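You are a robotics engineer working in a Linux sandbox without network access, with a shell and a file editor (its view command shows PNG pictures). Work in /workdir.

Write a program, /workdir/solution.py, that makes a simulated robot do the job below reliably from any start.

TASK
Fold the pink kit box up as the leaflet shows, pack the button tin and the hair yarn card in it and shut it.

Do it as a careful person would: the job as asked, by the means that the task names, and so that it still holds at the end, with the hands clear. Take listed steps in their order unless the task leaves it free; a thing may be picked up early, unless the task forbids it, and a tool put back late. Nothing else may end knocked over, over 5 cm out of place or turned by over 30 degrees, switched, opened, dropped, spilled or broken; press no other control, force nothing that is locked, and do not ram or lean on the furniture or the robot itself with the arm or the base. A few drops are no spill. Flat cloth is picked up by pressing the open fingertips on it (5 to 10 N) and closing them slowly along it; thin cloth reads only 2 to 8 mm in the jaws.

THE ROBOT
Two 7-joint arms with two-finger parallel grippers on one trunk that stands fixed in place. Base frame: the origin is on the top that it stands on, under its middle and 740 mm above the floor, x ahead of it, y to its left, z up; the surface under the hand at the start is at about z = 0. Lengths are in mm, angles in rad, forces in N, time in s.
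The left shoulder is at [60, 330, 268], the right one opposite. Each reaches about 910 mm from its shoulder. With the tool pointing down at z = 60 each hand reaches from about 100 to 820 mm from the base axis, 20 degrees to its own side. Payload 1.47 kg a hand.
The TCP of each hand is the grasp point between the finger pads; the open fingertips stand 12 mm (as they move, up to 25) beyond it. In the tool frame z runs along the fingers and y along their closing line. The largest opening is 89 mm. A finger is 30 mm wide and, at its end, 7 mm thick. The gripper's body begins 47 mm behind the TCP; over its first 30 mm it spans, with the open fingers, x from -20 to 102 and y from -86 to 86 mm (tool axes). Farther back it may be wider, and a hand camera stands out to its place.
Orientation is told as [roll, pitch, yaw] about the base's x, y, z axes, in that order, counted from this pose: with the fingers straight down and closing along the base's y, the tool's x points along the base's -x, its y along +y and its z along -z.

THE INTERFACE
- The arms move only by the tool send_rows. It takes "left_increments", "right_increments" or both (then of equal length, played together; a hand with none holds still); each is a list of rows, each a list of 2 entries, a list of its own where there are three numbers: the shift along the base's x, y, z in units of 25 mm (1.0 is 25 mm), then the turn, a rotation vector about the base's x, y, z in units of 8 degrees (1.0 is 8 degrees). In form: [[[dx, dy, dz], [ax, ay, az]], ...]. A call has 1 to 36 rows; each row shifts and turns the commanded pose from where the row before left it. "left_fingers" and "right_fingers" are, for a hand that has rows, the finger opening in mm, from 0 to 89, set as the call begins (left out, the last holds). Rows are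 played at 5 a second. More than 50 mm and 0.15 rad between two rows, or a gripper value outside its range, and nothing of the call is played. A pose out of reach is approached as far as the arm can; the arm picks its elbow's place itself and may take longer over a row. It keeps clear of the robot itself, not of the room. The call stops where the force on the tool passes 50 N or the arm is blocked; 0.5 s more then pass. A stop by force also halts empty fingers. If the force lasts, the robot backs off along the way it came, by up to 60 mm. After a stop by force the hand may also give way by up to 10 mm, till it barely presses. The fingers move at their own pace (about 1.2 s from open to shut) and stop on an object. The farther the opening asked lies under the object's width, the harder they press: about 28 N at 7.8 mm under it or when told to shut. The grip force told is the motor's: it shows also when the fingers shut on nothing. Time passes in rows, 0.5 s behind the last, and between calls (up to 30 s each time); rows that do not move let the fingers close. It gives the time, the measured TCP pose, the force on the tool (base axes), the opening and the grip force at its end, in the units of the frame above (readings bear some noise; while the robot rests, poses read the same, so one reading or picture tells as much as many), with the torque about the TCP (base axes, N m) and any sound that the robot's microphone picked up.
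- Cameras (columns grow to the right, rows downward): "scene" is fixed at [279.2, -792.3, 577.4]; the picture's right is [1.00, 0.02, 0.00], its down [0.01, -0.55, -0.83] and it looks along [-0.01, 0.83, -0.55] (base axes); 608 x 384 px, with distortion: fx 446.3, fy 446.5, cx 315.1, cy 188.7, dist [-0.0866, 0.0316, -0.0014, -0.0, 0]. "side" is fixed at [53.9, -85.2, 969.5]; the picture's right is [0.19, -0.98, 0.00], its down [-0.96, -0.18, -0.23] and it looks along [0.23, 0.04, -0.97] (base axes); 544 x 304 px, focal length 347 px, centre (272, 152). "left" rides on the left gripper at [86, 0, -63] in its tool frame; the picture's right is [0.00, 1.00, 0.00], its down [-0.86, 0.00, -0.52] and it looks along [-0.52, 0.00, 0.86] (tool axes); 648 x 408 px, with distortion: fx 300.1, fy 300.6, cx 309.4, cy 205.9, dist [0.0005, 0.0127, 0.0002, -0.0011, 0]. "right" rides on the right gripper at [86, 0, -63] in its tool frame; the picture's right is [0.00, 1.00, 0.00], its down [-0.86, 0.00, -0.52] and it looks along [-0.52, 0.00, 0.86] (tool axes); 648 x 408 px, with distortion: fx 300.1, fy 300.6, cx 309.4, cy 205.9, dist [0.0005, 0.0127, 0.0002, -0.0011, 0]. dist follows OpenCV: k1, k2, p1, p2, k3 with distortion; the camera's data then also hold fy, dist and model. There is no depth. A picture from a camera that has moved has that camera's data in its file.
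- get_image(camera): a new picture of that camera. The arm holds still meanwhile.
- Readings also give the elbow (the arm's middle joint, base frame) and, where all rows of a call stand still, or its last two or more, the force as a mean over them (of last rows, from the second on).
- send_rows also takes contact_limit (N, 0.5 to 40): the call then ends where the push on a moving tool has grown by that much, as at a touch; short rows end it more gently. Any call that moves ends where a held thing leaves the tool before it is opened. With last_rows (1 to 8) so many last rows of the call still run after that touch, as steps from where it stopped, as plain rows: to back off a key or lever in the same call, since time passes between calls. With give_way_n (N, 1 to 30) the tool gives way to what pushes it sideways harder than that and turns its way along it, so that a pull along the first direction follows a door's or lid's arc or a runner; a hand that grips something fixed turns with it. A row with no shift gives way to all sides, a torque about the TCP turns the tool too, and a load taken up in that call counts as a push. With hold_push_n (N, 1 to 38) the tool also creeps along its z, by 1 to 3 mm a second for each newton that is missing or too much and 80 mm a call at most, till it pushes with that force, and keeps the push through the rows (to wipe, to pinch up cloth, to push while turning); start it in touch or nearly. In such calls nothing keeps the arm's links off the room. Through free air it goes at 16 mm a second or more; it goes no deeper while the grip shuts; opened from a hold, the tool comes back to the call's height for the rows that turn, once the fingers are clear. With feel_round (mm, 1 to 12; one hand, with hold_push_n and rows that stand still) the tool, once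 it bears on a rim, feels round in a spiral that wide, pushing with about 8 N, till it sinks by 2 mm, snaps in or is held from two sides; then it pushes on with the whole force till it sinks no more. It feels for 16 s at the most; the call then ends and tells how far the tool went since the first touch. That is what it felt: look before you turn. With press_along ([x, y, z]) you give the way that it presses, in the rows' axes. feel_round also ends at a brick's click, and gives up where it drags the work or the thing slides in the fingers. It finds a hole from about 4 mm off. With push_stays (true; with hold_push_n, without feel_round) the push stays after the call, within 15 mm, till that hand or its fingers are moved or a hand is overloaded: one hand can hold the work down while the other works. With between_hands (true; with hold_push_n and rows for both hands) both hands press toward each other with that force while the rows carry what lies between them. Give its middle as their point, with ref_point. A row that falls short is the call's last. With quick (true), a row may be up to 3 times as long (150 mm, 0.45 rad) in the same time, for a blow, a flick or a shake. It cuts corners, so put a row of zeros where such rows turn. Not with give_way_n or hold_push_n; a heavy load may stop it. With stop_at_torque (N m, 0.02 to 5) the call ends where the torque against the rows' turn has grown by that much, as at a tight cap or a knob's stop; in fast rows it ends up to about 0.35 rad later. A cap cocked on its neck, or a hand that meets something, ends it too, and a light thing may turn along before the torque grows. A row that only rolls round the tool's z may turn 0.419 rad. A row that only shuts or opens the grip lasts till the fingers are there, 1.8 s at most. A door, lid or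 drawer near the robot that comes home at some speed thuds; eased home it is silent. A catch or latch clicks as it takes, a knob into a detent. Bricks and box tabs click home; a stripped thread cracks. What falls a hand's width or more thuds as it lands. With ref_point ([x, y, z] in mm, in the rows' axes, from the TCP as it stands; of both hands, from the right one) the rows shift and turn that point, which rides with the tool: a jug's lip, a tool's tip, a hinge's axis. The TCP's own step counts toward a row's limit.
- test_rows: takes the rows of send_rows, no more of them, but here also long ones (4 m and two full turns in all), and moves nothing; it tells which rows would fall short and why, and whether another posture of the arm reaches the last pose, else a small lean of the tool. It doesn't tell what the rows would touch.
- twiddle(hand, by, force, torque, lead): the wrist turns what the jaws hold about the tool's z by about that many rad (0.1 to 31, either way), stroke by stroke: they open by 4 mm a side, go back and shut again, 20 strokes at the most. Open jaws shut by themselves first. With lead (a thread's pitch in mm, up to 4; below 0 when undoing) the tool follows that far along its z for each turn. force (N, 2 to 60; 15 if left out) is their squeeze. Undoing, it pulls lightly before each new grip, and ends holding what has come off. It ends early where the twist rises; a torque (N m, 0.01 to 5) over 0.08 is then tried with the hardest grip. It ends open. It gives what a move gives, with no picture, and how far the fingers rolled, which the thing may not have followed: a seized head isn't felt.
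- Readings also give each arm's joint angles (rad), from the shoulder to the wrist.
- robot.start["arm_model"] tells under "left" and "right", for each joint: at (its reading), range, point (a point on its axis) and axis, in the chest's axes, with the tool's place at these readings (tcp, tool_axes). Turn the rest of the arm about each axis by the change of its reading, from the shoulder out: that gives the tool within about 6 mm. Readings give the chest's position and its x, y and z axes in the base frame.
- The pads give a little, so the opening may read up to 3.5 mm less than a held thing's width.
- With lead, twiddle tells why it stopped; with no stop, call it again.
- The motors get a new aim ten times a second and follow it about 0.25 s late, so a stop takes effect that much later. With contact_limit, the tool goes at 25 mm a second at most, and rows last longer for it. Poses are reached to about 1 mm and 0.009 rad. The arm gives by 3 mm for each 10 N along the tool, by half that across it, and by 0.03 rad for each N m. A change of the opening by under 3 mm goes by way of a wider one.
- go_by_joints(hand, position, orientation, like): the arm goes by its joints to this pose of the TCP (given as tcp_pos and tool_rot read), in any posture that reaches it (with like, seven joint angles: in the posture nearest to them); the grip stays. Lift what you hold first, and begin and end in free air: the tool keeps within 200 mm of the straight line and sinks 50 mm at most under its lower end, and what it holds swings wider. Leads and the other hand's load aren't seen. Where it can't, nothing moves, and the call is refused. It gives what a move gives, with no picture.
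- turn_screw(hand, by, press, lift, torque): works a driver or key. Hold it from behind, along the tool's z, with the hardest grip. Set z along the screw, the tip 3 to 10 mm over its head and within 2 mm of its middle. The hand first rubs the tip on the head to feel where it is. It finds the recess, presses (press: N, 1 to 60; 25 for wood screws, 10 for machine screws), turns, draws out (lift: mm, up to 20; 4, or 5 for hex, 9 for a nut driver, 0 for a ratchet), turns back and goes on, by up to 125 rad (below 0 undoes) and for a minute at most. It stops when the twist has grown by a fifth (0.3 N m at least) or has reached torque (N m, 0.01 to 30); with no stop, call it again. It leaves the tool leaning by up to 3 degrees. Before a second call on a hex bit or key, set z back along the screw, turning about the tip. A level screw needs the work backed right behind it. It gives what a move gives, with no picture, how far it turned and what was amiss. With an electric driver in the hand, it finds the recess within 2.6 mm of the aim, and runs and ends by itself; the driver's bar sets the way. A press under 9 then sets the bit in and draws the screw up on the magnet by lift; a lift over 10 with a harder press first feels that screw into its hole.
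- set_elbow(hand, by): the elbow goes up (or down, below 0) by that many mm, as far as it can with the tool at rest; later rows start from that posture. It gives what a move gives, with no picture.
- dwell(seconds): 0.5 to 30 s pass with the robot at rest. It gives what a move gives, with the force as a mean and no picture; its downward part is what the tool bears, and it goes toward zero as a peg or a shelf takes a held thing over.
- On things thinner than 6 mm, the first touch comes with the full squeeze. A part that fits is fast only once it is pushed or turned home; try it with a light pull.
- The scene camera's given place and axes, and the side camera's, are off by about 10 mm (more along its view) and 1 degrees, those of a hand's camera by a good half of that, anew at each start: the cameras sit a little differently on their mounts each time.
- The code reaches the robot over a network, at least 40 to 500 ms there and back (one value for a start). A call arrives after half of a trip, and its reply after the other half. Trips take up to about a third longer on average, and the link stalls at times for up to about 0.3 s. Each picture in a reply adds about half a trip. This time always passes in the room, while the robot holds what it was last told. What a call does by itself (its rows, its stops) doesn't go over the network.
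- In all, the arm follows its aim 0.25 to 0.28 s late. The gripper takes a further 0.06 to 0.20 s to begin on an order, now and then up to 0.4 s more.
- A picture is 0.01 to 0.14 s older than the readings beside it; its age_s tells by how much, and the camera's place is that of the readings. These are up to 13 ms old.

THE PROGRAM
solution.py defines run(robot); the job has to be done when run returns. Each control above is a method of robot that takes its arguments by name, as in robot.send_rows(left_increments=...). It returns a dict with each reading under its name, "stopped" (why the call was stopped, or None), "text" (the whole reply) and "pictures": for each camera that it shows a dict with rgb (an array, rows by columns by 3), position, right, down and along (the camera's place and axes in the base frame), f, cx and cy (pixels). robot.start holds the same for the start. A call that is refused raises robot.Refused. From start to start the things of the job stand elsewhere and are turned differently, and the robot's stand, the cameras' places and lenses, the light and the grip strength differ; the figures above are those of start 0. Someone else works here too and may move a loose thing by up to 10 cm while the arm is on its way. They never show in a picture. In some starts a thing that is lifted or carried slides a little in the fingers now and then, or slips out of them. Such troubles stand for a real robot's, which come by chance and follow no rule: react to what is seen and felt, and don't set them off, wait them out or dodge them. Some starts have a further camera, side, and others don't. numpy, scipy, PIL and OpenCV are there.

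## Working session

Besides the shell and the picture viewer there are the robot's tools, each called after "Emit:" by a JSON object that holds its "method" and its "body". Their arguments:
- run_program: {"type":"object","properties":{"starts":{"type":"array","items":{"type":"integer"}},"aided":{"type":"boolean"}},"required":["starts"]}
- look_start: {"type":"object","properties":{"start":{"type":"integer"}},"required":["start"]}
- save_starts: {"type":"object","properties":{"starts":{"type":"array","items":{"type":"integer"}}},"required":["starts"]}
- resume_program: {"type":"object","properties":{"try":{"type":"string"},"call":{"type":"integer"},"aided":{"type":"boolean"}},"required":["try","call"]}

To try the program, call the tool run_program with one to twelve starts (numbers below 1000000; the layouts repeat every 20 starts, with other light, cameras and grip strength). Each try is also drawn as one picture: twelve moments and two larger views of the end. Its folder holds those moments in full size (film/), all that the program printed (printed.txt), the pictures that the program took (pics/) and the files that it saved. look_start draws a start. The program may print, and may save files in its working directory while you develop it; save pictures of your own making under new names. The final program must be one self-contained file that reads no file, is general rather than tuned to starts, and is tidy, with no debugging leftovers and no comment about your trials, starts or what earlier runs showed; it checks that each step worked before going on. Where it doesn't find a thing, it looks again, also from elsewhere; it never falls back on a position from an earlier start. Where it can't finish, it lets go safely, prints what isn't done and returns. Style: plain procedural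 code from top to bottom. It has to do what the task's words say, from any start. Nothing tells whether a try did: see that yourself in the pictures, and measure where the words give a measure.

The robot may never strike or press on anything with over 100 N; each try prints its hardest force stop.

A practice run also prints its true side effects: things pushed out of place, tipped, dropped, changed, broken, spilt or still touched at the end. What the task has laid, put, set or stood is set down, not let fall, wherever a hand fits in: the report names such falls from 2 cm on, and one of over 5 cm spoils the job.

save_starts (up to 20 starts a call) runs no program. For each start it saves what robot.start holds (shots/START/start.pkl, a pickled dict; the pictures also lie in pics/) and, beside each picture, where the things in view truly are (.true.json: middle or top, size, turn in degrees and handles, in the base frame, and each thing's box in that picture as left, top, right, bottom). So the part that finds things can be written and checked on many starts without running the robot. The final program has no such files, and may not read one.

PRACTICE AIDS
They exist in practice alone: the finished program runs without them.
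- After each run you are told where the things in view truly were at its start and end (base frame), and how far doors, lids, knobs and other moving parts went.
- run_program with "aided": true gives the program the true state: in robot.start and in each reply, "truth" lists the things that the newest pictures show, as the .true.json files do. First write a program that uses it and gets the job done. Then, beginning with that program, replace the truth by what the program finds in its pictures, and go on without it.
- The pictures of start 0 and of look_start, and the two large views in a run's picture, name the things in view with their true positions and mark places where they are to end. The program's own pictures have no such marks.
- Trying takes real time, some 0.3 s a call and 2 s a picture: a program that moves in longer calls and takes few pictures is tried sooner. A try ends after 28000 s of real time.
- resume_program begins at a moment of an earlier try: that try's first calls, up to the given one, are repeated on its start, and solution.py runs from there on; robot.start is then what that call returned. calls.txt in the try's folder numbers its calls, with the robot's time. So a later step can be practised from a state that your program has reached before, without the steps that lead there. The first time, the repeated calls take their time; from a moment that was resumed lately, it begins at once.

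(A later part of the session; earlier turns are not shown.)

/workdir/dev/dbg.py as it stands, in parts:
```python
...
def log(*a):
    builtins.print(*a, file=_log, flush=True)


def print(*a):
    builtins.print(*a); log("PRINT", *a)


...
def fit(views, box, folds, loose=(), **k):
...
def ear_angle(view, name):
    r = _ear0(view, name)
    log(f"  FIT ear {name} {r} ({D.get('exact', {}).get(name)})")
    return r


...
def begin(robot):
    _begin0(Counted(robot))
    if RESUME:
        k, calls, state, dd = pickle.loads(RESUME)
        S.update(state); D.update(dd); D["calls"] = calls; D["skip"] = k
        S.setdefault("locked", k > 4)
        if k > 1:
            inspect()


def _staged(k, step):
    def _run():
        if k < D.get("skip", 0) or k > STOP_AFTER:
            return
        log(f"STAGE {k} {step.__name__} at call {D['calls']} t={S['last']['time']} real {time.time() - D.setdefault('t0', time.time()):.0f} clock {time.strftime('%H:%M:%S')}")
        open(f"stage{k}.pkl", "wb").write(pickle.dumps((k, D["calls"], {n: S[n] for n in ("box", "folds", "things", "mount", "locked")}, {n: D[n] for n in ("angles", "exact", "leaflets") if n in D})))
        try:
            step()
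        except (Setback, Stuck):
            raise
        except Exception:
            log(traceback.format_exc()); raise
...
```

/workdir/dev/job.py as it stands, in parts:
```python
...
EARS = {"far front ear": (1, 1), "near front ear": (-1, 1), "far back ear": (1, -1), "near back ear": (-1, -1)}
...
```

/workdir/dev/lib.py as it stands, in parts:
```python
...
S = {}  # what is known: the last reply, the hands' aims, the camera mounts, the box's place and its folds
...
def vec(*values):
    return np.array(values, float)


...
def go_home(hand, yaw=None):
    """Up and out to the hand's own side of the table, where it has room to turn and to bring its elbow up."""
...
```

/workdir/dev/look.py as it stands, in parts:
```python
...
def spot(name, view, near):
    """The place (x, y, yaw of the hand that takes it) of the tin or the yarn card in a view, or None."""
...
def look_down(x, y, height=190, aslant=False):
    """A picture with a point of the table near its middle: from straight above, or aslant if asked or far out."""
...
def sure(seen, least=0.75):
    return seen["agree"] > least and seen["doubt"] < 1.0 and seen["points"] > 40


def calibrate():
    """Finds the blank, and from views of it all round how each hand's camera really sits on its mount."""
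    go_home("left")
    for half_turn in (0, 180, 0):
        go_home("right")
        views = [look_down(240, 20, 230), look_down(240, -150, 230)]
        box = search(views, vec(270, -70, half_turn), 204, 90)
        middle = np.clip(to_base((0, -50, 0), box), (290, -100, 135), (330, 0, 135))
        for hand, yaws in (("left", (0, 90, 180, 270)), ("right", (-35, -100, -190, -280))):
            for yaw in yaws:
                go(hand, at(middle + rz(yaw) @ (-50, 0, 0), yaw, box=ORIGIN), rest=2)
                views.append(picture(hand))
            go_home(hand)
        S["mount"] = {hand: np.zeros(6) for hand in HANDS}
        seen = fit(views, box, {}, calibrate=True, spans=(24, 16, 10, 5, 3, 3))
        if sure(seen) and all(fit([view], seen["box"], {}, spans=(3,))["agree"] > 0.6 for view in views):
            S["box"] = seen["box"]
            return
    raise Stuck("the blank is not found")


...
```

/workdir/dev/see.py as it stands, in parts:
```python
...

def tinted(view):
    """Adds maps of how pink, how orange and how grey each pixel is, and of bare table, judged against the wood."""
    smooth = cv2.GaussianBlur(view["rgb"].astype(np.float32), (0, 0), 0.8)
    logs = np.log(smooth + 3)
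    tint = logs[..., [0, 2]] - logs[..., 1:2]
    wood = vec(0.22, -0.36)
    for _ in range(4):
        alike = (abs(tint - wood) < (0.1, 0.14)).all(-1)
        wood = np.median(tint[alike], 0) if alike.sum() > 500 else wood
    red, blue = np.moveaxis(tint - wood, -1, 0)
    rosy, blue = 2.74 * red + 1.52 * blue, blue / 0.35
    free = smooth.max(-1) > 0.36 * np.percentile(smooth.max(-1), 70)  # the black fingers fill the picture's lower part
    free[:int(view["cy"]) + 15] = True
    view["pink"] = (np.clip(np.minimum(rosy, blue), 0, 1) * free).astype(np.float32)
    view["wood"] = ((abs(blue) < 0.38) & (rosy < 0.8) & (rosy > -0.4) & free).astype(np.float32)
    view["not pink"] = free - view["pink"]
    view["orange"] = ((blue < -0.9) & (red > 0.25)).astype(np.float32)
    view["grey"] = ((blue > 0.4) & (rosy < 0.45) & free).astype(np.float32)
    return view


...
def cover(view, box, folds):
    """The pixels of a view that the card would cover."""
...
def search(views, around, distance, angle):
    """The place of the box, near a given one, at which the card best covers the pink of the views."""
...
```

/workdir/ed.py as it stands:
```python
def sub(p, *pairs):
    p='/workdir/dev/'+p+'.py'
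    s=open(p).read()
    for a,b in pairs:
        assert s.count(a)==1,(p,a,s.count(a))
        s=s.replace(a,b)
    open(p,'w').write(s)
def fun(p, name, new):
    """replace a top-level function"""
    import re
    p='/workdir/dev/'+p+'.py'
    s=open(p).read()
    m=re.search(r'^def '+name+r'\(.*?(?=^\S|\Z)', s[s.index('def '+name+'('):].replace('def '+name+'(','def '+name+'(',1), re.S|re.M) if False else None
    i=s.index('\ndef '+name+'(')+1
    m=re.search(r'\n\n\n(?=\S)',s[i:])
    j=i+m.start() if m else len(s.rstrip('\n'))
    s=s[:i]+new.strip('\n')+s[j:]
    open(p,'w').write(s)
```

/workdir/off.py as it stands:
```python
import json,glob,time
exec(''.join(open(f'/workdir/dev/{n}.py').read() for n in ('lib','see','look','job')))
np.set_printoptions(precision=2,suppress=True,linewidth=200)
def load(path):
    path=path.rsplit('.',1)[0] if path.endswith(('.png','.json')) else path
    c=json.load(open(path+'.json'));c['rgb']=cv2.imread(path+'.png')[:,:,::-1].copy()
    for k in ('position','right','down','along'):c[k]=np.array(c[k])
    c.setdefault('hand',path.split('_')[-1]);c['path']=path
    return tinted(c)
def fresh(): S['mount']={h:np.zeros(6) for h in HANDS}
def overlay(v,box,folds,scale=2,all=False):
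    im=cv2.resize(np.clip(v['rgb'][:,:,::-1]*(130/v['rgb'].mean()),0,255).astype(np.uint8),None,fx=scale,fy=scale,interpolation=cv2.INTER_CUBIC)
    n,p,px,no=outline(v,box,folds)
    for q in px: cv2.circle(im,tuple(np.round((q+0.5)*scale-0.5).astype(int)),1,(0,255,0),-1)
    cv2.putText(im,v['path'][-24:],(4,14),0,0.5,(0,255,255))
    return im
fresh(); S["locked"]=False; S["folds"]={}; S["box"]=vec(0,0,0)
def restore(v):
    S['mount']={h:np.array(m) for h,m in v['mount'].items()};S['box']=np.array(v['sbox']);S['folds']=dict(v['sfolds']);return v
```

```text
truly, at the start (base frame, mm): pink kit box middle [245.0, -42.0, 2.0], turned -165.0 degrees; button tin middle [398.0, 97.0, 10.0], turned 24.0 degrees; pink kit box inside top [246.0, -44.0, 3.0], turned -165.0 degrees; hair yarn card middle [428.0, -116.0, 10.0], turned -99.0 degrees; kit box leaflet middle [607.0, -152.0, 133.0], turned -99.0 degrees; pink kit box left lid wing middle [382.0, -212.0, 2.0], turned to 0.0 degrees (shut 90.0, open 0.0); pink kit box left back ear middle [367.0, -114.0, 2.0], turned to 0.0 degrees (shut 90.0, open 0.0); pink kit box lid middle [294.0, -231.0, 2.0], turned to 0.0 degrees (shut 90.0, open 0.0); pink kit box lid flap middle [317.0, -319.0, 2.0], turned to 0.0 degrees (shut 90.0, open 0.0); pink kit box left front ear middle [316.0, 82.0, 2.0], turned to -0.0 degrees (shut 90.0, open 0.0); pink kit box back wall middle [270.0, -139.0, 2.0], turned to -0.0 degrees (shut 90.0, open 0.0); pink kit box left side middle [342.0, -17.0, 2.0], turned to -0.0 degrees (shut 90.0, open 0.0); thumb nut middle [370.0, 255.0, 8.0], turned -99.0 degrees; pink kit box right lid wing middle [208.0, -257.0, 2.0], turned to 0.0 degrees (shut 90.0, open 0.0); pink kit box front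 wall middle [220.0, 55.0, 2.0], turned to -0.0 degrees (shut 90.0, open 0.0); pink kit box wall top middle [213.0, 81.0, 2.0], turned to -0.0 degrees (shut 90.0, open 0.0)
truly, at the end (base frame, mm): pink kit box middle [341.0, -36.0, 2.0], turned -171.0 degrees; button tin middle [310.0, -43.0, 13.0], turned 34.0 degrees; pink kit box inside top [341.0, -37.0, 3.0], turned -171.0 degrees; hair yarn card middle [364.0, -38.0, 13.0], turned -81.0 degrees; white mast rod middle [428.0, 337.0, 53.0], turned -99.0 degrees; thick mast rod middle [374.0, 345.0, 54.0], turned -99.0 degrees; thumb nut middle [370.0, 255.0, 8.0], turned -99.0 degrees; spool pin middle [320.0, 354.0, 40.0], turned -99.0 degrees; pin block middle [329.0, 352.0, 10.0], turned -99.0 degrees; pink kit box left front ear middle [376.0, 44.0, 25.0], turned to 89.6 degrees (shut 90.0, open 0.0); spool pin middle [275.0, 361.0, 40.0], turned -99.0 degrees; pink kit box wall top middle [329.0, 37.0, 49.0], turned to 88.1 degrees (shut 90.0, open 0.0); thread stand leaflet middle [683.0, 453.0, 133.0], turned -99.0 degrees; pink kit box front wall middle [329.0, 40.0, 25.0], turned to 89.4 degrees (shut 90.0, open 0.0); pink kit box inner wall middle [330.0, 33.0, 26.0], turned to 91.1 degrees (shut 90.0, open 0.0); thread guide ring middle [244.0, 260.0, 6.0], turned -99.0 degrees
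truly, parts that move: pink kit box left lid wing turns from 90 (shut) to 0 (open) degrees: 0 at the start, 0 to 157 on the way, 90.1 at the end; pink kit box left back ear turns from 90 (shut) to 0 (open) degrees: 0 at the start, -73.2 to 158.4 on the way, 89.4 at the end; pink kit box lid turns from 90 (shut) to 0 (open) degrees: 0 at the start, -0.7 to 94.5 on the way, 94.3 at the end; pink kit box lid flap turns from 90 (shut) to 0 (open) degrees: 0 at the start, 0 to 133.6 on the way, 85.4 at the end; pink kit box left front ear turns from 90 (shut) to 0 (open) degrees: -0 at the start, -73.2 to 157.4 on the way, 89.6 at the end; pink kit box back wall turns from 90 (shut) to 0 (open) degrees: -0 at the start, -1.6 to 90.5 on the way, 87.4 at the end; pink kit box left side turns from 90 (shut) to 0 (open) degrees: -0 at the start, -0 to 159.4 on the way, 89.6 at the end; pink kit box right lid wing turns from 90 (shut) to 0 (open) degrees: 0 at the start, 0 to 157.8 on the way, 89.9 at the end
The box is folded, packed and shut.

start 60: the program ran to its end; ended at 1513 s after 665 calls; force stops 0; side effects: none; picture: runs/057_start60/film.png
truly, at the start (base frame, mm): pink kit box middle [216.0, 17.0, 2.0], turned 163.0 degrees; button tin middle [448.0, 39.0, 10.0], turned -126.0 degrees; pink kit box inside top [216.0, 15.0, 3.0], turned 163.0 degrees; hair yarn card middle [381.0, -122.0, 10.0], turned -110.0 degrees; kit box leaflet middle [607.0, -152.0, 133.0], turned -99.0 degrees; white mast rod middle [428.0, 337.0, 53.0], turned -99.0 degrees; thumb nut middle [370.0, 255.0, 8.0], turned -99.0 degrees; thick mast rod middle [374.0, 345.0, 54.0], turned -99.0 degrees; pink kit box left front ear middle [342.0, 85.0, 2.0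], turned to -0.0 degrees (shut 90.0, open 0.0); pink kit box left lid wing middle [244.0, -199.0, 2.0], turned to 0.0 degrees (shut 90.0, open 0.0); pink kit box left back ear middle [282.0, -108.0, 2.0], turned to 0.0 degrees (shut 90.0, open 0.0); pink kit box inner wall middle [261.0, 164.0, 2.0], turned to 0.0 degrees (shut 90.0, open 0.0); spool pin middle [320.0, 354.0, 40.0], turned -99.0 degrees; pink kit box wall top middle [253.0, 139.0, 2.0], turned to -0.0 degrees (shut 90.0, open 0.0); pink kit box front wall middle [246.0, 113.0, 2.0], turned to -0.0 degrees (shut 90.0, open 0.0); pink kit box left side middle [312.0, -12.0, 2.0], turned to -0.0 degrees (shut 90.0, open 0.0)
truly, at the end (base frame, mm): pink kit box middle [340.0, -36.0, 2.0], turned -171.0 degrees; button tin middle [308.0, -44.0, 13.0], turned -145.0 degrees; pink kit box inside top [340.0, -38.0, 3.0], turned -171.0 degrees; hair yarn card middle [362.0, -36.0, 13.0], turned -80.0 degrees; white mast rod middle [428.0, 337.0, 53.0], turned -99.0 degrees; thick mast rod middle [374.0, 345.0, 54.0], turned -99.0 degrees; thumb nut middle [370.0, 255.0, 8.0], turned -99.0 degrees; spool pin middle [320.0, 354.0, 40.0], turned -99.0 degrees; pin block middle [329.0, 352.0, 10.0], turned -99.0 degrees; spool pin middle [275.0, 361.0, 40.0], turned -99.0 degrees; pink kit box left front ear middle [375.0, 44.0, 25.0], turned to 89.6 degrees (shut 90.0, open 0.0); pink kit box wall top middle [328.0, 36.0, 49.0], turned to 89.8 degrees (shut 90.0, open 0.0); thread stand leaflet middle [683.0, 453.0, 133.0], turned -99.0 degrees; pink kit box front wall middle [327.0, 39.0, 25.0], turned to 89.4 degrees (shut 90.0, open 0.0); thread guide ring middle [244.0, 260.0, 6.0], turned -99.0 degrees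; pink kit box inner wall middle [328.0, 32.0, 25.0], turned to 89.3 degrees (shut 90.0, open 0.0)
truly, parts that move: pink kit box left front ear turns from 90 (shut) to 0 (open) degrees: -0 at the start, -70.9 to 160.5 on the way, 89.6 at the end; pink kit box left lid wing turns from 90 (shut) to 0 (open) degrees: 0 at the start, 0 to 154.5 on the way, 87.9 at the end; pink kit box left back ear turns from 90 (shut) to 0 (open) degrees: 0 at the start, -70.9 to 161.1 on the way, 89.4 at the end; pink kit box inner wall turns from 90 (shut) to 0 (open) degrees: 0 at the start, 0 to 132.7 on the way, 89.3 at the end; pink kit box wall top turns from 90 (shut) to 0 (open) degrees: -0 at the start, -1 to 91.5 on the way, 89.8 at the end; pink kit box front wall turns from 90 (shut) to 0 (open) degrees: -0 at the start, -0.1 to 90.7 on the way, 89.4 at the end; pink kit box left side turns from 90 (shut) to 0 (open) degrees: -0 at the start, -0 to 158.7 on the way, 89.5 at the end; pink kit box back wall turns from 90 (shut) to 0 (open) degrees: -0 at the start, -1.7 to 90.5 on the way, 87.4 at the end
Setback: the hair yarn card is not in the fingers
The box is folded, packed and shut.

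start 61: the program ran to its end; ended at 1382 s after 687 calls; force stops 0; side effects: none; picture: runs/057_start61/film.png
truly, at the start (base frame, mm): pink kit box middle [259.0, -133.0, 2.0], turned -178.0 degrees; button tin middle [468.0, -77.0, 10.0], turned -124.0 degrees; pink kit box inside top [259.0, -135.0, 3.0], turned -178.0 degrees; hair yarn card middle [438.0, -265.0, 10.0], turned -79.0 degrees; pink kit box left front ear middle [356.0, -28.0, 2.0], turned to -0.0 degrees (shut 90.0, open 0.0); pink kit box left lid wing middle [355.0, -329.0, 2.0], turned to 0.0 degrees (shut 90.0, open 0.0); pink kit box lid flap middle [267.0, -419.0, 2.0], turned to 0.0 degrees (shut 90.0, open 0.0); thumb nut middle [405.0, 149.0, 8.0], turned -99.0 degrees; pink kit box left side middle [359.0, -130.0, 2.0], turned to -0.0 degrees (shut 90.0, open 0.0); white mast rod middle [464.0, 231.0, 53.0], turned -99.0 degrees; thick mast rod middle [409.0, 239.0, 54.0], turned -99.0 degrees; pink kit box lid middle [265.0, -328.0, 2.0], turned to 0.0 degrees (shut 90.0, open 0.0); kit box leaflet middle [643.0, -252.0, 133.0], turned -98.0 degrees; pink kit box wall top middle [255.0, -6.0, 2.0], turned to -0.0 degrees (shut 90.0, open 0.0); pink kit box front wall middle [256.0, -33.0, 2.0], turned to -0.0 degrees (shut 90.0, open 0.0); pink kit box inner wall middle [254.0, 20.0, 2.0], turned to 0.0 degrees (shut 90.0, open 0.0)
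truly, at the end (base frame, mm): pink kit box middle [340.0, -38.0, 2.0], turned -170.0 degrees; button tin middle [310.0, -48.0, 13.0], turned -128.0 degrees; pink kit box inside top [340.0, -40.0, 3.0], turned -170.0 degrees; hair yarn card middle [362.0, -40.0, 13.0], turned 99.0 degrees; white mast rod middle [464.0, 231.0, 53.0], turned -99.0 degrees; thick mast rod middle [409.0, 239.0, 54.0], turned -99.0 degrees; spool pin middle [355.0, 248.0, 40.0], turned -99.0 degrees; pin block middle [365.0, 246.0, 10.0], turned -99.0 degrees; thumb nut middle [405.0, 149.0, 8.0], turned -99.0 degrees; spool pin middle [310.0, 255.0, 40.0], turned -99.0 degrees; thread stand leaflet middle [719.0, 347.0, 133.0], turned -99.0 degrees; spool pin middle [266.0, 262.0, 40.0], turned -99.0 degrees; kit box leaflet middle [643.0, -252.0, 133.0], turned -98.0 degrees; thread stand base middle [359.0, 404.0, 14.0], turned -99.0 degrees; pink kit box left front ear middle [375.0, 42.0, 25.0], turned to 89.6 degrees (shut 90.0, open 0.0); pink kit box wall top middle [328.0, 35.0, 49.0], turned to 87.9 degrees (shut 90.0, open 0.0)
truly, parts that move: pink kit box left front ear turns from 90 (shut) to 0 (open) degrees: -0 at the start, -73 to 159.4 on the way, 89.6 at the end; pink kit box left lid wing turns from 90 (shut) to 0 (open) degrees: 0 at the start, 0 to 156.6 on the way, 89.8 at the end; pink kit box lid flap turns from 90 (shut) to 0 (open) degrees: 0 at the start, 0 to 133.1 on the way, 85.5 at the end; pink kit box left side turns from 90 (shut) to 0 (open) degrees: -0 at the start, -0 to 159.1 on the way, 89.5 at the end; pink kit box lid turns from 90 (shut) to 0 (open) degrees: 0 at the start, -0.5 to 94.2 on the way, 94.1 at the end; pink kit box wall top turns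 from 90 (shut) to 0 (open) degrees: -0 at the start, -1 to 89.4 on the way, 87.9 at the end; pink kit box front wall turns from 90 (shut) to 0 (open) degrees: -0 at the start, -0.1 to 90.7 on the way, 89.4 at the end; pink kit box inner wall turns from 90 (shut) to 0 (open) degrees: 0 at the start, 0 to 130.3 on the way, 91.3 at the end
The box is folded, packed and shut.
```

```bash
cd /workdir; grep -E "FIT|PRINT|STOP" runs/057_start58/log.txt | cut -c1-170; ls runs/057_start58/v*.png | head -30 | xargs -n1 basename | tr '\n' ' '; cat > cal.py <<'E'
exec(open('/workdir/off.py').read())
import sys
d=sys.argv[1]
F=sorted(glob.glob(f'runs/{d}/v0*.json'))[:10]
V=[load(f) for f in F]; fresh(); S['folds']={}
box=search(V[:2],vec(270,-70,0),204,90); print('search',box,'true',V[0]['tbox'])
seen=fit(V,box,{},calibrate=True,spans=(24,16,10,5,3,3)); print(seen, S['mount'])
for v in V:
    r=fit([v],seen['box'],{},spans=(3,)); print(v['path'],round(r['agree'],2),r['points'],r['box'])
ims=[np.hstack([overlay(v,seen['box'],{},1),(np.dstack([v['wood'],v['wood']*0.6,v['pink']])*255).astype(np.uint8)]) for v in V]
ims=[cv2.resize(i,None,fx=0.62,fy=0.62,interpolation=cv2.INTER_AREA) for i in ims]
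cv2.imwrite('v/a.png',np.vstack([np.hstack(ims[i:i+2]) for i in range(0,10,2)]))
E
python3 cal.py 057_start58
```

```text
  FIT [27] calibrate l 199.1 -47.5 9.4 err 1.2 0.3 -0.6 ag 0.91 n1435 d0.15 | 
  FIT [51] calibrate l 222.6 -172.3 192.0 err 2.7 -126.7 182.0 ag 0.24 n357 d0.38 | 
  FIT [75] calibrate l 199.2 -47.0 9.2 err 1.4 0.7 -0.8 ag 0.92 n1439 d0.17 | 
PRINT Stopped: the blank is not found. Not done: find the blank, clear the table, fold the sides, fold the ears, lock the front wall, fold the wings and the flap, raise t
v0005.png v0007.png v0009.png v0011.png v0013.png v0015.png v0019.png v0021.png v0023.png v0025.png v0030.png v0032.png v0034.png v0036.png v0038.png v0040.png v0044.png v0046.png v0048.png v0050.png v0054.png v0056.png v0058.png v0060.png v0062.png v0064.png v0068.png v0070.png v0072.png v0074.png search [198. -58.  10.] true [198.0, -47.6, 9.62689724026787]
{'box': array([199.12, -47.5 ,   9.36]), 'folds': {}, 'agree': np.float64(0.9105329949238579), 'points': np.int64(1435), 'doubt': np.float64(0.1540528212077796)} {'left': array([ 4.75, -2.48,  9.49,  0.36, -0.12,  0.19]), 'right': array([ 2.75,  0.9 ,  3.29, -0.18,  0.46,  0.35])}
runs/057_start58/v0005 1.0 218 [198.97 -46.61   9.54]
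runs/057_start58/v0007 0.0 0 [199.12 -47.5    9.36]
runs/057_start58/v0009 1.0 2 [199.63 -46.83   9.58]
runs/057_start58/v0011 0.98 158 [199.08 -47.24   9.42]
runs/057_start58/v0013 0.97 245 [199.05 -47.34   9.51]
runs/057_start58/v0015 1.0 155 [198.84 -47.05   9.55]
runs/057_start58/v0019 0.95 162 [198.57 -47.61   9.28]
runs/057_start58/v0021 0.99 181 [199.17 -48.     9.4 ]
runs/057_start58/v0023 1.0 246 [198.8  -47.54   9.38]
runs/057_start58/v0025 0.96 180 [198.98 -47.18   9.37]
```

View /workdir/v/a.png

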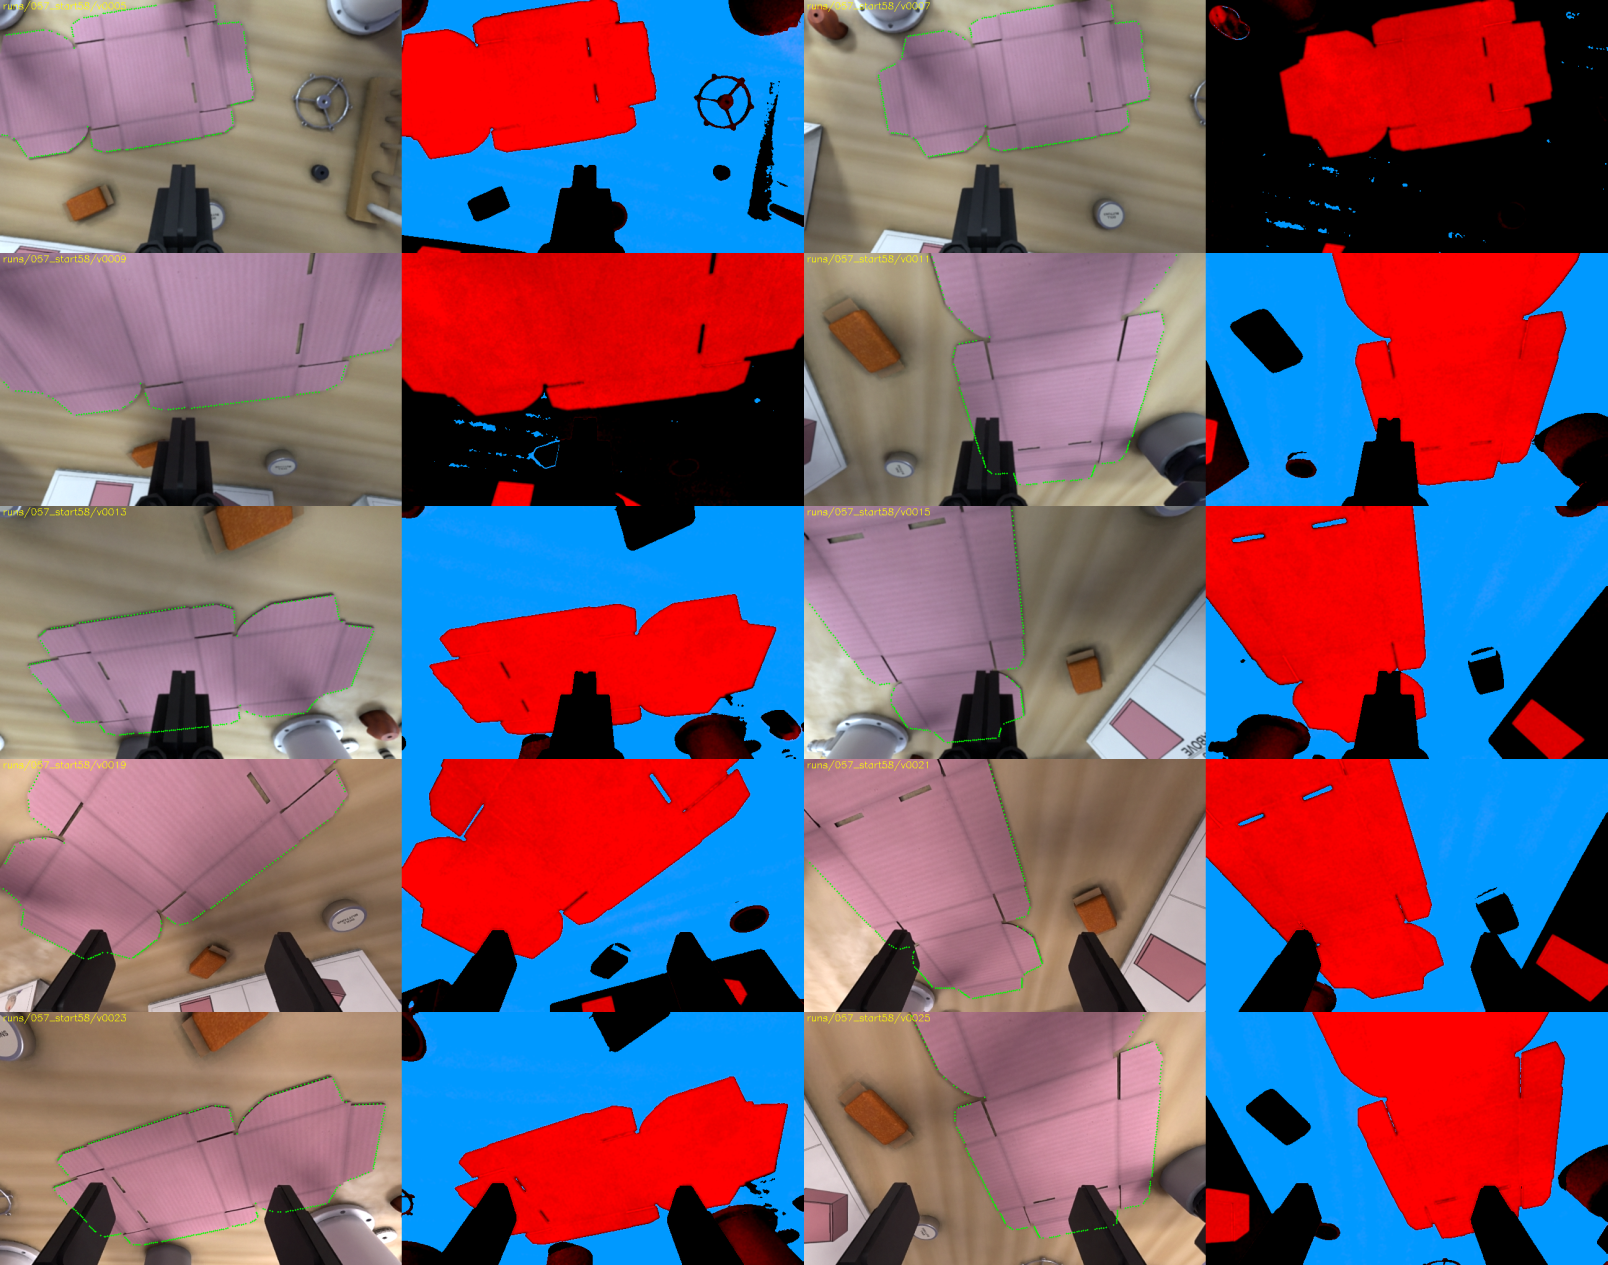

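```bash
cd /workdir; cat > tints.py <<'E'
exec(open('/workdir/off.py').read())
import os
seen=set(); rows=[]
for d in sorted(glob.glob('runs/05[0-9]*')+glob.glob('runs/04[0-9]*'))[::-1]:
    n=d.split('start')[1]
    F=sorted(glob.glob(d+'/v00[0-2]*.json'))[:10]
    if n in seen or len(F)<10: continue
    seen.add(n); out={}
    for f in F:
        v=load(f)
        if v.get('tbox') is None: continue
        fresh(); m=cover(v,np.array(v['tbox']),{})
        sm=cv2.GaussianBlur(v['rgb'].astype(np.float32),(0,0),0.8); L=np.log(sm+3); t=L[...,[0,2]]-L[...,1:2]
        ok=sm.max(-1)>0.4*np.percentile(sm.max(-1),70)
        ring=(cv2.dilate(m,np.ones((51,51)))>0)&(cv2.dilate(m,np.ones((19,19)))==0)&ok
        ins=(cv2.erode(m,np.ones((19,19)))>0)&ok
        out.setdefault(v['hand'],[]).append([*np.median(t[ring],0),*np.median(t[ins],0),np.percentile(sm.max(-1),70),(sm.max(-1)[ins]>250).mean()])
    for h,o in out.items():
        o=np.array(o); rows.append([*o[:,:2].mean(0),*(o[:,2:4]-o[:,:2]).mean(0),*np.ptp(o[:,:2],axis=0),o[:,4].mean(),o[:,5].max(),int(n)])
R=np.array(rows); print(len(R)); np.set_printoptions(precision=3)
print('wood r,b | pink-wood r,b | ptp r,b | level | clipped'); print('mean',R.mean(0)); print('sd',R.std(0)); print('min',R.min(0)); print('max',R.max(0))
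for k in (0,1): print(R[np.argsort(R[:,k])][[0,1,2,-3,-2,-1]])
E
python3 tints.py
```

```text
114
wood r,b | pink-wood r,b | ptp r,b | level | clipped
mean [  0.223  -0.296   0.176   0.344   0.014   0.033 128.325   0.     30.193]
sd [ 0.04   0.043  0.005  0.007  0.005  0.012 14.926  0.    18.587]
min [ 0.065 -0.391  0.154  0.311  0.003  0.016 95.755  0.     0.   ]
max [  0.316  -0.16    0.185   0.359   0.029   0.121 171.957   0.     61.   ]
[[  0.065  -0.16    0.176   0.345   0.02    0.042 111.854   0.     58.   ]
 [  0.12   -0.257   0.177   0.336   0.01    0.026 112.864   0.     51.   ]
 [  0.127  -0.219   0.181   0.34    0.005   0.027 112.666   0.     55.   ]
 [  0.296  -0.332   0.172   0.34    0.022   0.037 150.078   0.     50.   ]
 [  0.301  -0.348   0.174   0.353   0.019   0.019 112.888   0.     45.   ]
 [  0.316  -0.383   0.161   0.335   0.014   0.038 159.763   0.     46.   ]]
[[  0.288  -0.391   0.181   0.352   0.006   0.019 128.012   0.     44.   ]
 [  0.316  -0.383   0.161   0.335   0.014   0.038 159.763   0.     46.   ]
 [  0.28   -0.374   0.156   0.338   0.015   0.035 164.525   0.     43.   ]
 [  0.187  -0.218   0.178   0.342   0.016   0.025 112.134   0.     33.   ]
 [  0.206  -0.211   0.174   0.338   0.015   0.023 138.292   0.     58.   ]
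 [  0.065  -0.16    0.176   0.345   0.02    0.042 111.854   0.     58.   ]]
```

```bash
cd /workdir; python3 - <<'E'
exec(open('/workdir/ed.py').read())
sub('see',('''    wood = vec(0.22, -0.36)
    for _ in range(4):
        alike = (abs(tint - wood) < (0.1, 0.14)).all(-1)
''','''    wood = vec(0.22, -0.29)
    for reach in ((0.22, 0.2), (0.1, 0.14), (0.1, 0.14), (0.1, 0.14)):
        alike = (abs(tint - wood) < reach).all(-1)
'''))
E
cat > woods.py <<'E'
import cv2,glob,json,numpy as np
from multiprocessing import Pool
def est(t,w,R):
    w=np.array(w)
    for r in R:
        a=(abs(t-w)<r).all(-1); w=np.median(t[a],0) if a.sum()>500/4 else w
    return w,a.mean()
def one(f):
    L=np.log(cv2.GaussianBlur(cv2.imread(f)[:,:,::-1].astype(np.float32),(0,0),0.8)+3)[::2,::2]; t=L[...,[0,2]]-L[...,1:2]
    a,na=est(t,(0.22,-0.36),[(0.1,0.14)]*4); b,nb=est(t,(0.22,-0.29),[(0.22,0.2)]+[(0.1,0.14)]*3)
    return f,a,b,nb,json.load(open(f[:-3]+'json'))['hand']
if __name__=='__main__':
    R=Pool(4).map(one,sorted(glob.glob('runs/05[367]*/v0*.png')),50); print(len(R))
    G={}
    for f,a,b,n,h in R: G.setdefault((f.split('/')[1],h),[]).append(b)
    for f,a,b,n,h in R:
        m=np.median(G[f.split('/')[1],h],0)
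        if abs(a-b).max()>0.01 or abs(b-m).max()>0.05: print(f,a.round(3),b.round(3),m.round(3),round(n,2))
    print('least wood',min(r[3] for r in R))
E
python3 woods.py | tail -30; python3 cal.py 057_start58 | cut -c1-150; for s in 46 57 60 56; do echo == $s; grep -B7 -A6 "PRINT Setback" runs/057_start$s/log.txt | cut -c1-130; done
```

```text
2456
runs/056_start43/v0074.png [ 0.284 -0.395] [ 0.134 -0.129] [ 0.281 -0.39 ] 0.4
runs/056_start43/v0647.png [ 0.287 -0.401] [ 0.135 -0.129] [ 0.281 -0.39 ] 0.4
runs/056_start50/v0068.png [ 0.293 -0.374] [ 0.146 -0.116] [ 0.294 -0.374] 0.42
runs/056_start50/v0599.png [ 0.296 -0.378] [ 0.147 -0.116] [ 0.294 -0.374] 0.43
runs/057_start58/v0007.png [ 0.22 -0.36] [ 0.069 -0.17 ] [ 0.071 -0.168] 0.58
runs/057_start58/v0009.png [ 0.22 -0.36] [ 0.076 -0.168] [ 0.071 -0.168] 0.34
runs/057_start58/v0032.png [ 0.22 -0.36] [ 0.069 -0.169] [ 0.071 -0.168] 0.59
runs/057_start58/v0034.png [ 0.22 -0.36] [ 0.074 -0.166] [ 0.071 -0.168] 0.34
runs/057_start58/v0056.png [ 0.22 -0.36] [ 0.069 -0.17 ] [ 0.071 -0.168] 0.58
runs/057_start58/v0058.png [ 0.22 -0.36] [ 0.075 -0.166] [ 0.071 -0.168] 0.34
least wood 0.19772754780924715
search [198. -58.  10.] true [198.0, -47.6, 9.62689724026787]
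{'box': array([199.24, -47.49,   9.43]), 'folds': {}, 'agree': np.float64(0.9192073170731707), 'points': np.int64(1809), 'doubt': np.float64(0.1079464
runs/057_start58/v0005 1.0 218 [198.94 -45.78   9.53]
runs/057_start58/v0007 0.97 262 [199.09 -47.37   9.39]
runs/057_start58/v0009 0.99 125 [198.14 -46.61   9.71]
runs/057_start58/v0011 0.93 151 [199.42 -47.28   9.46]
runs/057_start58/v0013 0.98 249 [199.28 -47.44   9.55]
runs/057_start58/v0015 0.9 139 [198.83 -46.31   9.7 ]
runs/057_start58/v0019 0.92 157 [198.7  -47.79   9.36]
runs/057_start58/v0021 0.99 181 [199.23 -48.25   9.46]
runs/057_start58/v0023 1.0 245 [198.81 -47.56   9.43]
runs/057_start58/v0025 0.95 178 [199.   -47.09   9.41]
== 46
[589] take/hover | l 214.0 248.7 127.7 F 0.8 -0.3 -0.7 w68.8 g0.0 j 0.1 0.0 0.1   
  SPOT [590] button tin 503.0 249.0 0.0 ([503.0, 248.0, 10.0], -99.0, 0)
[591] take/hover | l 210.8 250.5 76.3 F 0.0 0.0 -0.3 w68.8 g0.1 j 0.1 0.1 0.1   
  SPOT [592] button tin 503.0 249.0 0.0 ([503.0, 248.0, 10.0], -99.0, 0)
[593] take/hover | l 212.5 250.9 38.4 F 0.2 0.0 -0.7 w68.8 g0.0 j 0.1 0.2 0.1   
[594] take/lower | l 212.3 251.9 9.8 F -0.3 0.4 -0.4 w68.8 g0.1   
[595] take/grip | l 212.3 251.9 4.3 F -0.1 -0.0 -0.1   
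PRINT Setback: the button tin is not in the fingers
[596] pack/rise | l 212.8 252.0 89.6 F 0.6 0.6 0.3   
[597] look_down/hover | l 58.3 -41.8 191.1 F 0.1 -0.6 0.1 j 0.5 0.5 0.3   
  FIT [598] inspect l 338.6 -34.0 10.0 err 1.1 0.6 -0.0 ag 0.87 n173 d0.16 | 
[599] look_down/hover | l 165.7 262.9 229.7 F 0.6 0.2 -0.0 j 0.1 -0.2 0.1   
  SPOT [600] button tin 432.0 246.0 45.0 ([432.0, 245.0, 10.0], -99.0, 0)
[601] take/hover | l 142.4 253.7 126.1 F 0.3 0.2 -0.0 w68.6 g0.2 j 0.1 -0.2 0.2   
== 57
[38] take/hover | l 187.4 -47.2 124.0 F 0.4 -0.2 0.2 w59.9 g0.1 j 0.8 0.5 0.2   
  SPOT [39] hair yarn card 404.8 -141.1 113.2 ([405.0, -143.0, 10.0], -67.0, 0)
[40] take/hover | l 187.9 -46.1 72.6 F 0.4 -0.3 -0.3 w59.9 g0.1 j 0.8 0.5 0.2   
  SPOT [41] hair yarn card 404.7 -140.7 113.2 ([405.0, -143.0, 10.0], -67.0, 0)
[42] take/hover | l 184.2 -46.2 36.5 F 0.3 -0.2 -0.8 w59.9 g0.1 j 0.8 0.6 0.2   
[43] take/lower | l 187.3 -45.0 10.1 F -0.8 -0.5 2.8 w60.4 g0.0   
[44] take/grip | l 187.7 -45.0 5.4 F -0.7 0.4 1.1   
PRINT Setback: the hair yarn card is not in the fingers
[45] put_aside/rise | l 187.9 -46.2 88.9 F -0.2 -0.0 -0.1   
[46] hover/go_home | l 214.8 342.3 241.7 F 0.1 0.4 0.5 j 0.4 -0.2 -0.2   
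[47] look_down/hover | l 175.8 -46.0 230.9 F -0.1 0.1 0.1 j 0.8 0.4 0.1   
  SPOT [48] hair yarn card 408.5 -202.0 109.3 ([407.0, -202.0, 10.0], -70.0, 0)
[49] look_down/hover | l 159.0 183.2 228.5 F -0.2 0.6 -0.0 j 0.6 -0.2 0.0   
[51] look_down/hover | l 202.0 -2.0 232.1 F 0.2 -0.4 -0.1 j 0.8 0.3 0.1   
== 60
[37] take/hover | l 198.2 -85.7 124.2 F 0.1 -0.6 -0.5 w59.5 g0.1 j 0.6 0.4 0.4   
  SPOT [38] hair yarn card 383.4 -121.7 69.0 ([381.0, -122.0, 10.0], -110.0, 0)
[39] take/hover | l 200.0 -82.7 72.9 F 0.2 -0.3 -0.5 w59.5 g0.1 j 0.6 0.5 0.4   
  SPOT [40] hair yarn card 382.8 -120.9 70.0 ([381.0, -122.0, 10.0], -110.0, 0)
[41] take/hover | l 197.8 -82.6 37.9 F 0.2 0.2 -0.3 w59.5 g0.1 j 0.6 0.5 0.3   
[42] take/lower | l 200.5 -83.7 10.0 F 0.2 1.1 3.9 w60.2 g1.0   
[43] take/grip | l 199.7 -82.9 4.6 F -0.4 0.8 1.9   
PRINT Setback: the hair yarn card is not in the fingers
[44] put_aside/rise | l 200.1 -83.8 90.5 F 0.4 0.8 0.5   
[45] hover/go_home | l 185.8 290.4 239.8 F 0.6 -0.5 0.2 j 0.2 -0.2 -0.0   
[46] look_down/hover | l 211.8 -78.1 229.8 F 0.2 -0.5 -0.0 j 0.6 0.5 0.3   
  SPOT [47] hair yarn card 352.4 -173.2 63.4 ([351.0, -171.0, 10.0], -115.0, 0)
[48] look_down/hover | l 159.3 125.2 229.9 F -0.0 0.3 0.2 j 0.4 -0.2 0.2   
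[50] look_down/hover | l 234.1 -50.3 228.6 F 0.5 -0.3 -0.1 j 0.6 0.3 0.3   
== 56
[34] look_down/hover | l 88.6 212.8 230.0 F -0.5 0.4 -0.0 j 0.6 -0.2 -0.0   
[36] look_down/hover | l 186.5 52.1 229.8 F 0.4 -0.4 0.1 j 0.8 0.3 0.1   
[38] hover/go_home | l 92.0 381.1 240.3 F 1.3 -1.5 0.3 j 0.4 -0.2 -0.1   
[39] take/hover | l 208.2 34.7 121.6 F 0.2 -0.6 -0.3 w59.9 g0.0 j 0.8 0.5 0.1   
  SPOT [40] hair yarn card 438.8 -120.0 100.3 ([438.0, -121.0, 10.0], -79.0, 0)
[41] take/hover | l 208.0 39.8 74.1 F -0.0 -0.1 -0.8 w59.9 g0.1 j 0.8 0.5 0.1   
  SPOT [42] hair yarn card 384.2 -173.4 106.7 ([381.0, -178.0, 10.0], -73.0, 0)
PRINT Setback: the hair yarn card is not where it was seen
[43] put_aside/rise | l 208.0 39.5 89.5 F -0.4 -0.2 -0.1 w59.9 g0.0   
[44] hover/go_home | l 91.3 379.6 244.3 F -1.3 0.2 0.9 w59.9 g0.1 j 0.4 -0.2 -0.2   
[45] look_down/hover | l 168.4 20.3 230.9 F 0.0 -0.5 0.0 j 0.8 0.3 0.1   
  SPOT [46] hair yarn card 381.9 -178.7 105.9 ([381.0, -178.0, 10.0], -73.0, 0)
[47] look_down/hover | l 86.7 212.6 231.4 F -0.1 0.6 -0.0 j 0.6 -0.2 -0.0   
[49] look_down/hover | l 188.3 52.2 227.1 F 0.3 -0.3 0.4 j 0.8 0.3 0.1   
```

```bash
cd /workdir; python3 - <<'E'
exec(open('/workdir/ed.py').read())
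sub('see',('''    wood = vec(0.22, -0.29)
    for reach in ((0.22, 0.2), (0.1, 0.14), (0.1, 0.14), (0.1, 0.14)):
        alike = (abs(tint - wood) < reach).all(-1)
''','''    if view["hand"] not in S["wood"]:
        S["wood"][view["hand"]] = wood_tint(tint)
    wood = S["wood"][view["hand"]]
    for _ in range(3):
        alike = (abs(tint - wood) < (0.1, 0.14)).all(-1)
'''),
('''def tinted(view):''','''def wood_tint(tint):
    """How the table looks under a camera's colour cast: the commonest tint that comes with the card's pink beside it."""
    counts = cv2.GaussianBlur(np.histogram2d(*tint.reshape(-1, 2).T, 100, [(-1, 1), (-1, 1)])[0], (0, 0), 1)
    pairs = counts * np.roll(counts, (-9, -17), (0, 1))
    return vec(*np.unravel_index(pairs.argmax(), pairs.shape)) * 0.02 - 0.99


def tinted(view):'''))
sub('look',('''        go_home("right")
        views = [look_down(240, 20, 230), look_down(240, -150, 230)]
''','''        go_home("right")
        S["wood"] = {}
        views = [look_down(240, -70, 230), look_down(240, 20, 230), look_down(240, -150, 230)]
''') if False else ('''        go_home("right")
        views = [look_down(240, 20, 230), look_down(240, -150, 230)]
''','''        go_home("right")
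        S["wood"] = {}
        views = [look_down(240, 20, 230), look_down(240, -150, 230)]
'''))
sub('dbg',('("box", "folds", "things", "mount", "locked")','("box", "folds", "things", "mount", "locked", "wood") if n in S'),('S.setdefault("locked", k > 4)','S.setdefault("locked", k > 4); S.setdefault("wood", {})'))
E
sed -i 's/^fresh(); S\["locked"\]/fresh(); S["wood"]={}; S["locked"]/' off.py
cat > tints2.py <<'E'
exec(open('/workdir/off.py').read())
seen=set(); worst=[]
for d in sorted(glob.glob('runs/05[0-9]*')+glob.glob('runs/04[0-9]*'))[::-1]:
    n=d.split('start')[1]
    F=sorted(glob.glob(d+'/v00[0-2]*.json'))[:10]
    if n in seen or len(F)<10: continue
    seen.add(n); out={}
    for f in F:
        rgb=cv2.imread(f[:-4]+'png')[:,:,::-1]; L=np.log(cv2.GaussianBlur(rgb.astype(np.float32),(0,0),0.8)+3); t=L[...,[0,2]]-L[...,1:2]
        counts = cv2.GaussianBlur(np.histogram2d(*t.reshape(-1, 2).T, 100, [(-1, 1), (-1, 1)])[0], (0, 0), 1)
        p=counts * np.roll(counts, (-9, -17), (0, 1)); i,j=np.unravel_index(p.argmax(),p.shape); top=p.max(); p[i-5:i+6,j-6:j+7]=0
        out.setdefault(json.load(open(f))['hand'],[]).append([*wood_tint(t),p.max()/top])
    for h,o in out.items():
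        o=np.array(o); worst.append([abs(o[:,:2]-np.median(o[:,:2],0)).max(),o[0,2],o[:,2].max(),*o[0,:2],int(n)])
W=np.array(worst); np.set_printoptions(precision=3); print(len(W),W.max(0),W.min(0))
E
python3 tints2.py; python3 cal.py 057_start58 | cut -c1-120 | head -5
```

```text
114 [ 0.02  0.    0.    0.31 -0.17 61.  ] [ 0.    0.    0.    0.07 -0.39  0.  ]
search [198. -58.  10.] true [198.0, -47.6, 9.62689724026787]
{'box': array([199.24, -47.49,   9.43]), 'folds': {}, 'agree': np.float64(0.9192073170731707), 'points': np.int64(1809),
runs/057_start58/v0005 1.0 218 [198.94 -45.78   9.53]
runs/057_start58/v0007 0.97 262 [199.09 -47.37   9.39]
runs/057_start58/v0009 0.99 125 [198.14 -46.61   9.71]
```

```bash
cd /workdir; cat > stress.py <<'E'
exec(open('/workdir/off.py').read())
import re,sys,collections
from multiprocessing import Pool
cv2.setNumThreads(1)
rng=np.random.default_rng(0)
P={'same':lambda a:a,'dark':lambda a:a*0.6+rng.normal(0,1.5,a.shape),'bright':lambda a:a*1.45,'grain':lambda a:a+rng.normal(0,5,a.shape),'blur':lambda a:cv2.GaussianBlur(a,(0,0),1.2),
   'cold':lambda a:a*(0.85,1,1.15),'warm':lambda a:a*(1.15,1,0.85)}
def one(d):
    L=open(d+'/log.txt').read(); C=collections.Counter(); bad=[]
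    m=re.search(r'STAGE 5 \w+ at call (\d+)',L); lock=int(m[1]) if m else 9999
    for k,p in P.items():
        S['wood']={}
        for f in sorted(glob.glob(d+'/v0*.json')):
            n=int(f[-9:-5]); c=json.load(open(f))
            first=c['hand'] not in S['wood']
            fits=re.findall(r'FIT \[%d\] (confirm|inspect).*ag (\S+) n(\d+) d(\S+)(.*?)\|'%n,L); spots=re.findall(r'SPOT \[%d\] (button tin|hair yarn card) (\d\S+) (\S+)'%n,L)
            if not(first or fits or spots): continue
            c['rgb']=np.clip(p(cv2.imread(f[:-4]+'png')[:,:,::-1].astype(np.float32)),0,255).astype(np.uint8)
            for q in ('position','right','down','along'):c[q]=np.array(c[q])
            v=restore(tinted(c)); S['locked']=n>=lock
            if 'take' in c['stack'] or 'find' in c['stack']:
                for name,x,y in spots:
                    r=spot(name,v,vec(float(x),float(y))); C[k,'spot']+=1
                    if r is None or np.hypot(r[0]-float(x),r[1]-float(y))>4: bad.append((k,'spot',n,name,None if r is None else r.round()))
            if fits and fits[0][0]=='confirm' and float(fits[0][1])>0.6:
                r=fit([v],S['box'],S['folds'],spans=(12,6,3,3)); C[k,'confirm']+=1
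                if r['agree']<0.6: bad.append((k,'confirm',n,round(r['agree'],2)))
            if 'open_ears' in c['stack'] and fits:
                r=fit([v],S['box'],S['folds'],('far side','near side')); S.update(box=r['box'],folds=r['folds']); C[k,'ears']+=1
                a=[ear_angle(v,e) for e in EARS]
                if not sure(r) or any(x is None or x<70 for x in a): bad.append((k,'ears',n,a,round(r['agree'],2)))
    return d,C,bad
if __name__=='__main__':
    T=collections.Counter(); B=collections.Counter()
    for d,C,bad in Pool(4).map(one,sys.argv[1:]):
        T+=C; B+=collections.Counter(b[:2] for b in bad)
        for b in bad[:7]: print(d[5:],b)
    for k in P: print(k,{w:f'{B[k,w]}/{T[k,w]}' for w in ('spot','confirm','ears')})
E
time python3 stress.py runs/057_start{45,46,52,53,54,55,56,57} 2>&1 | tail -64 | cut -c1-150
```

```text
057_start45 ('grain', 'spot', 647, 'button tin', None)
057_start46 ('blur', 'ears', 251, [0.0, 84.0, 87.0, 86.0], np.float64(0.97))
057_start53 ('grain', 'ears', 254, [0.0, 86.0, 88.0, 87.0], np.float64(0.98))
057_start53 ('grain', 'spot', 606, 'button tin', None)
057_start53 ('blur', 'ears', 254, [-1.0, 85.0, 87.0, 85.0], np.float64(0.99))
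same {'spot': '0/157', 'confirm': '0/144', 'ears': '0/8'}
dark {'spot': '0/157', 'confirm': '0/144', 'ears': '0/8'}
bright {'spot': '0/157', 'confirm': '0/144', 'ears': '0/8'}
grain {'spot': '2/157', 'confirm': '0/144', 'ears': '1/8'}
blur {'spot': '0/157', 'confirm': '0/144', 'ears': '2/8'}
cold {'spot': '0/157', 'confirm': '0/144', 'ears': '0/8'}
warm {'spot': '0/157', 'confirm': '0/144', 'ears': '0/8'}
real	3m35.558s
user	7m0.851s
sys	0m0.872s
```

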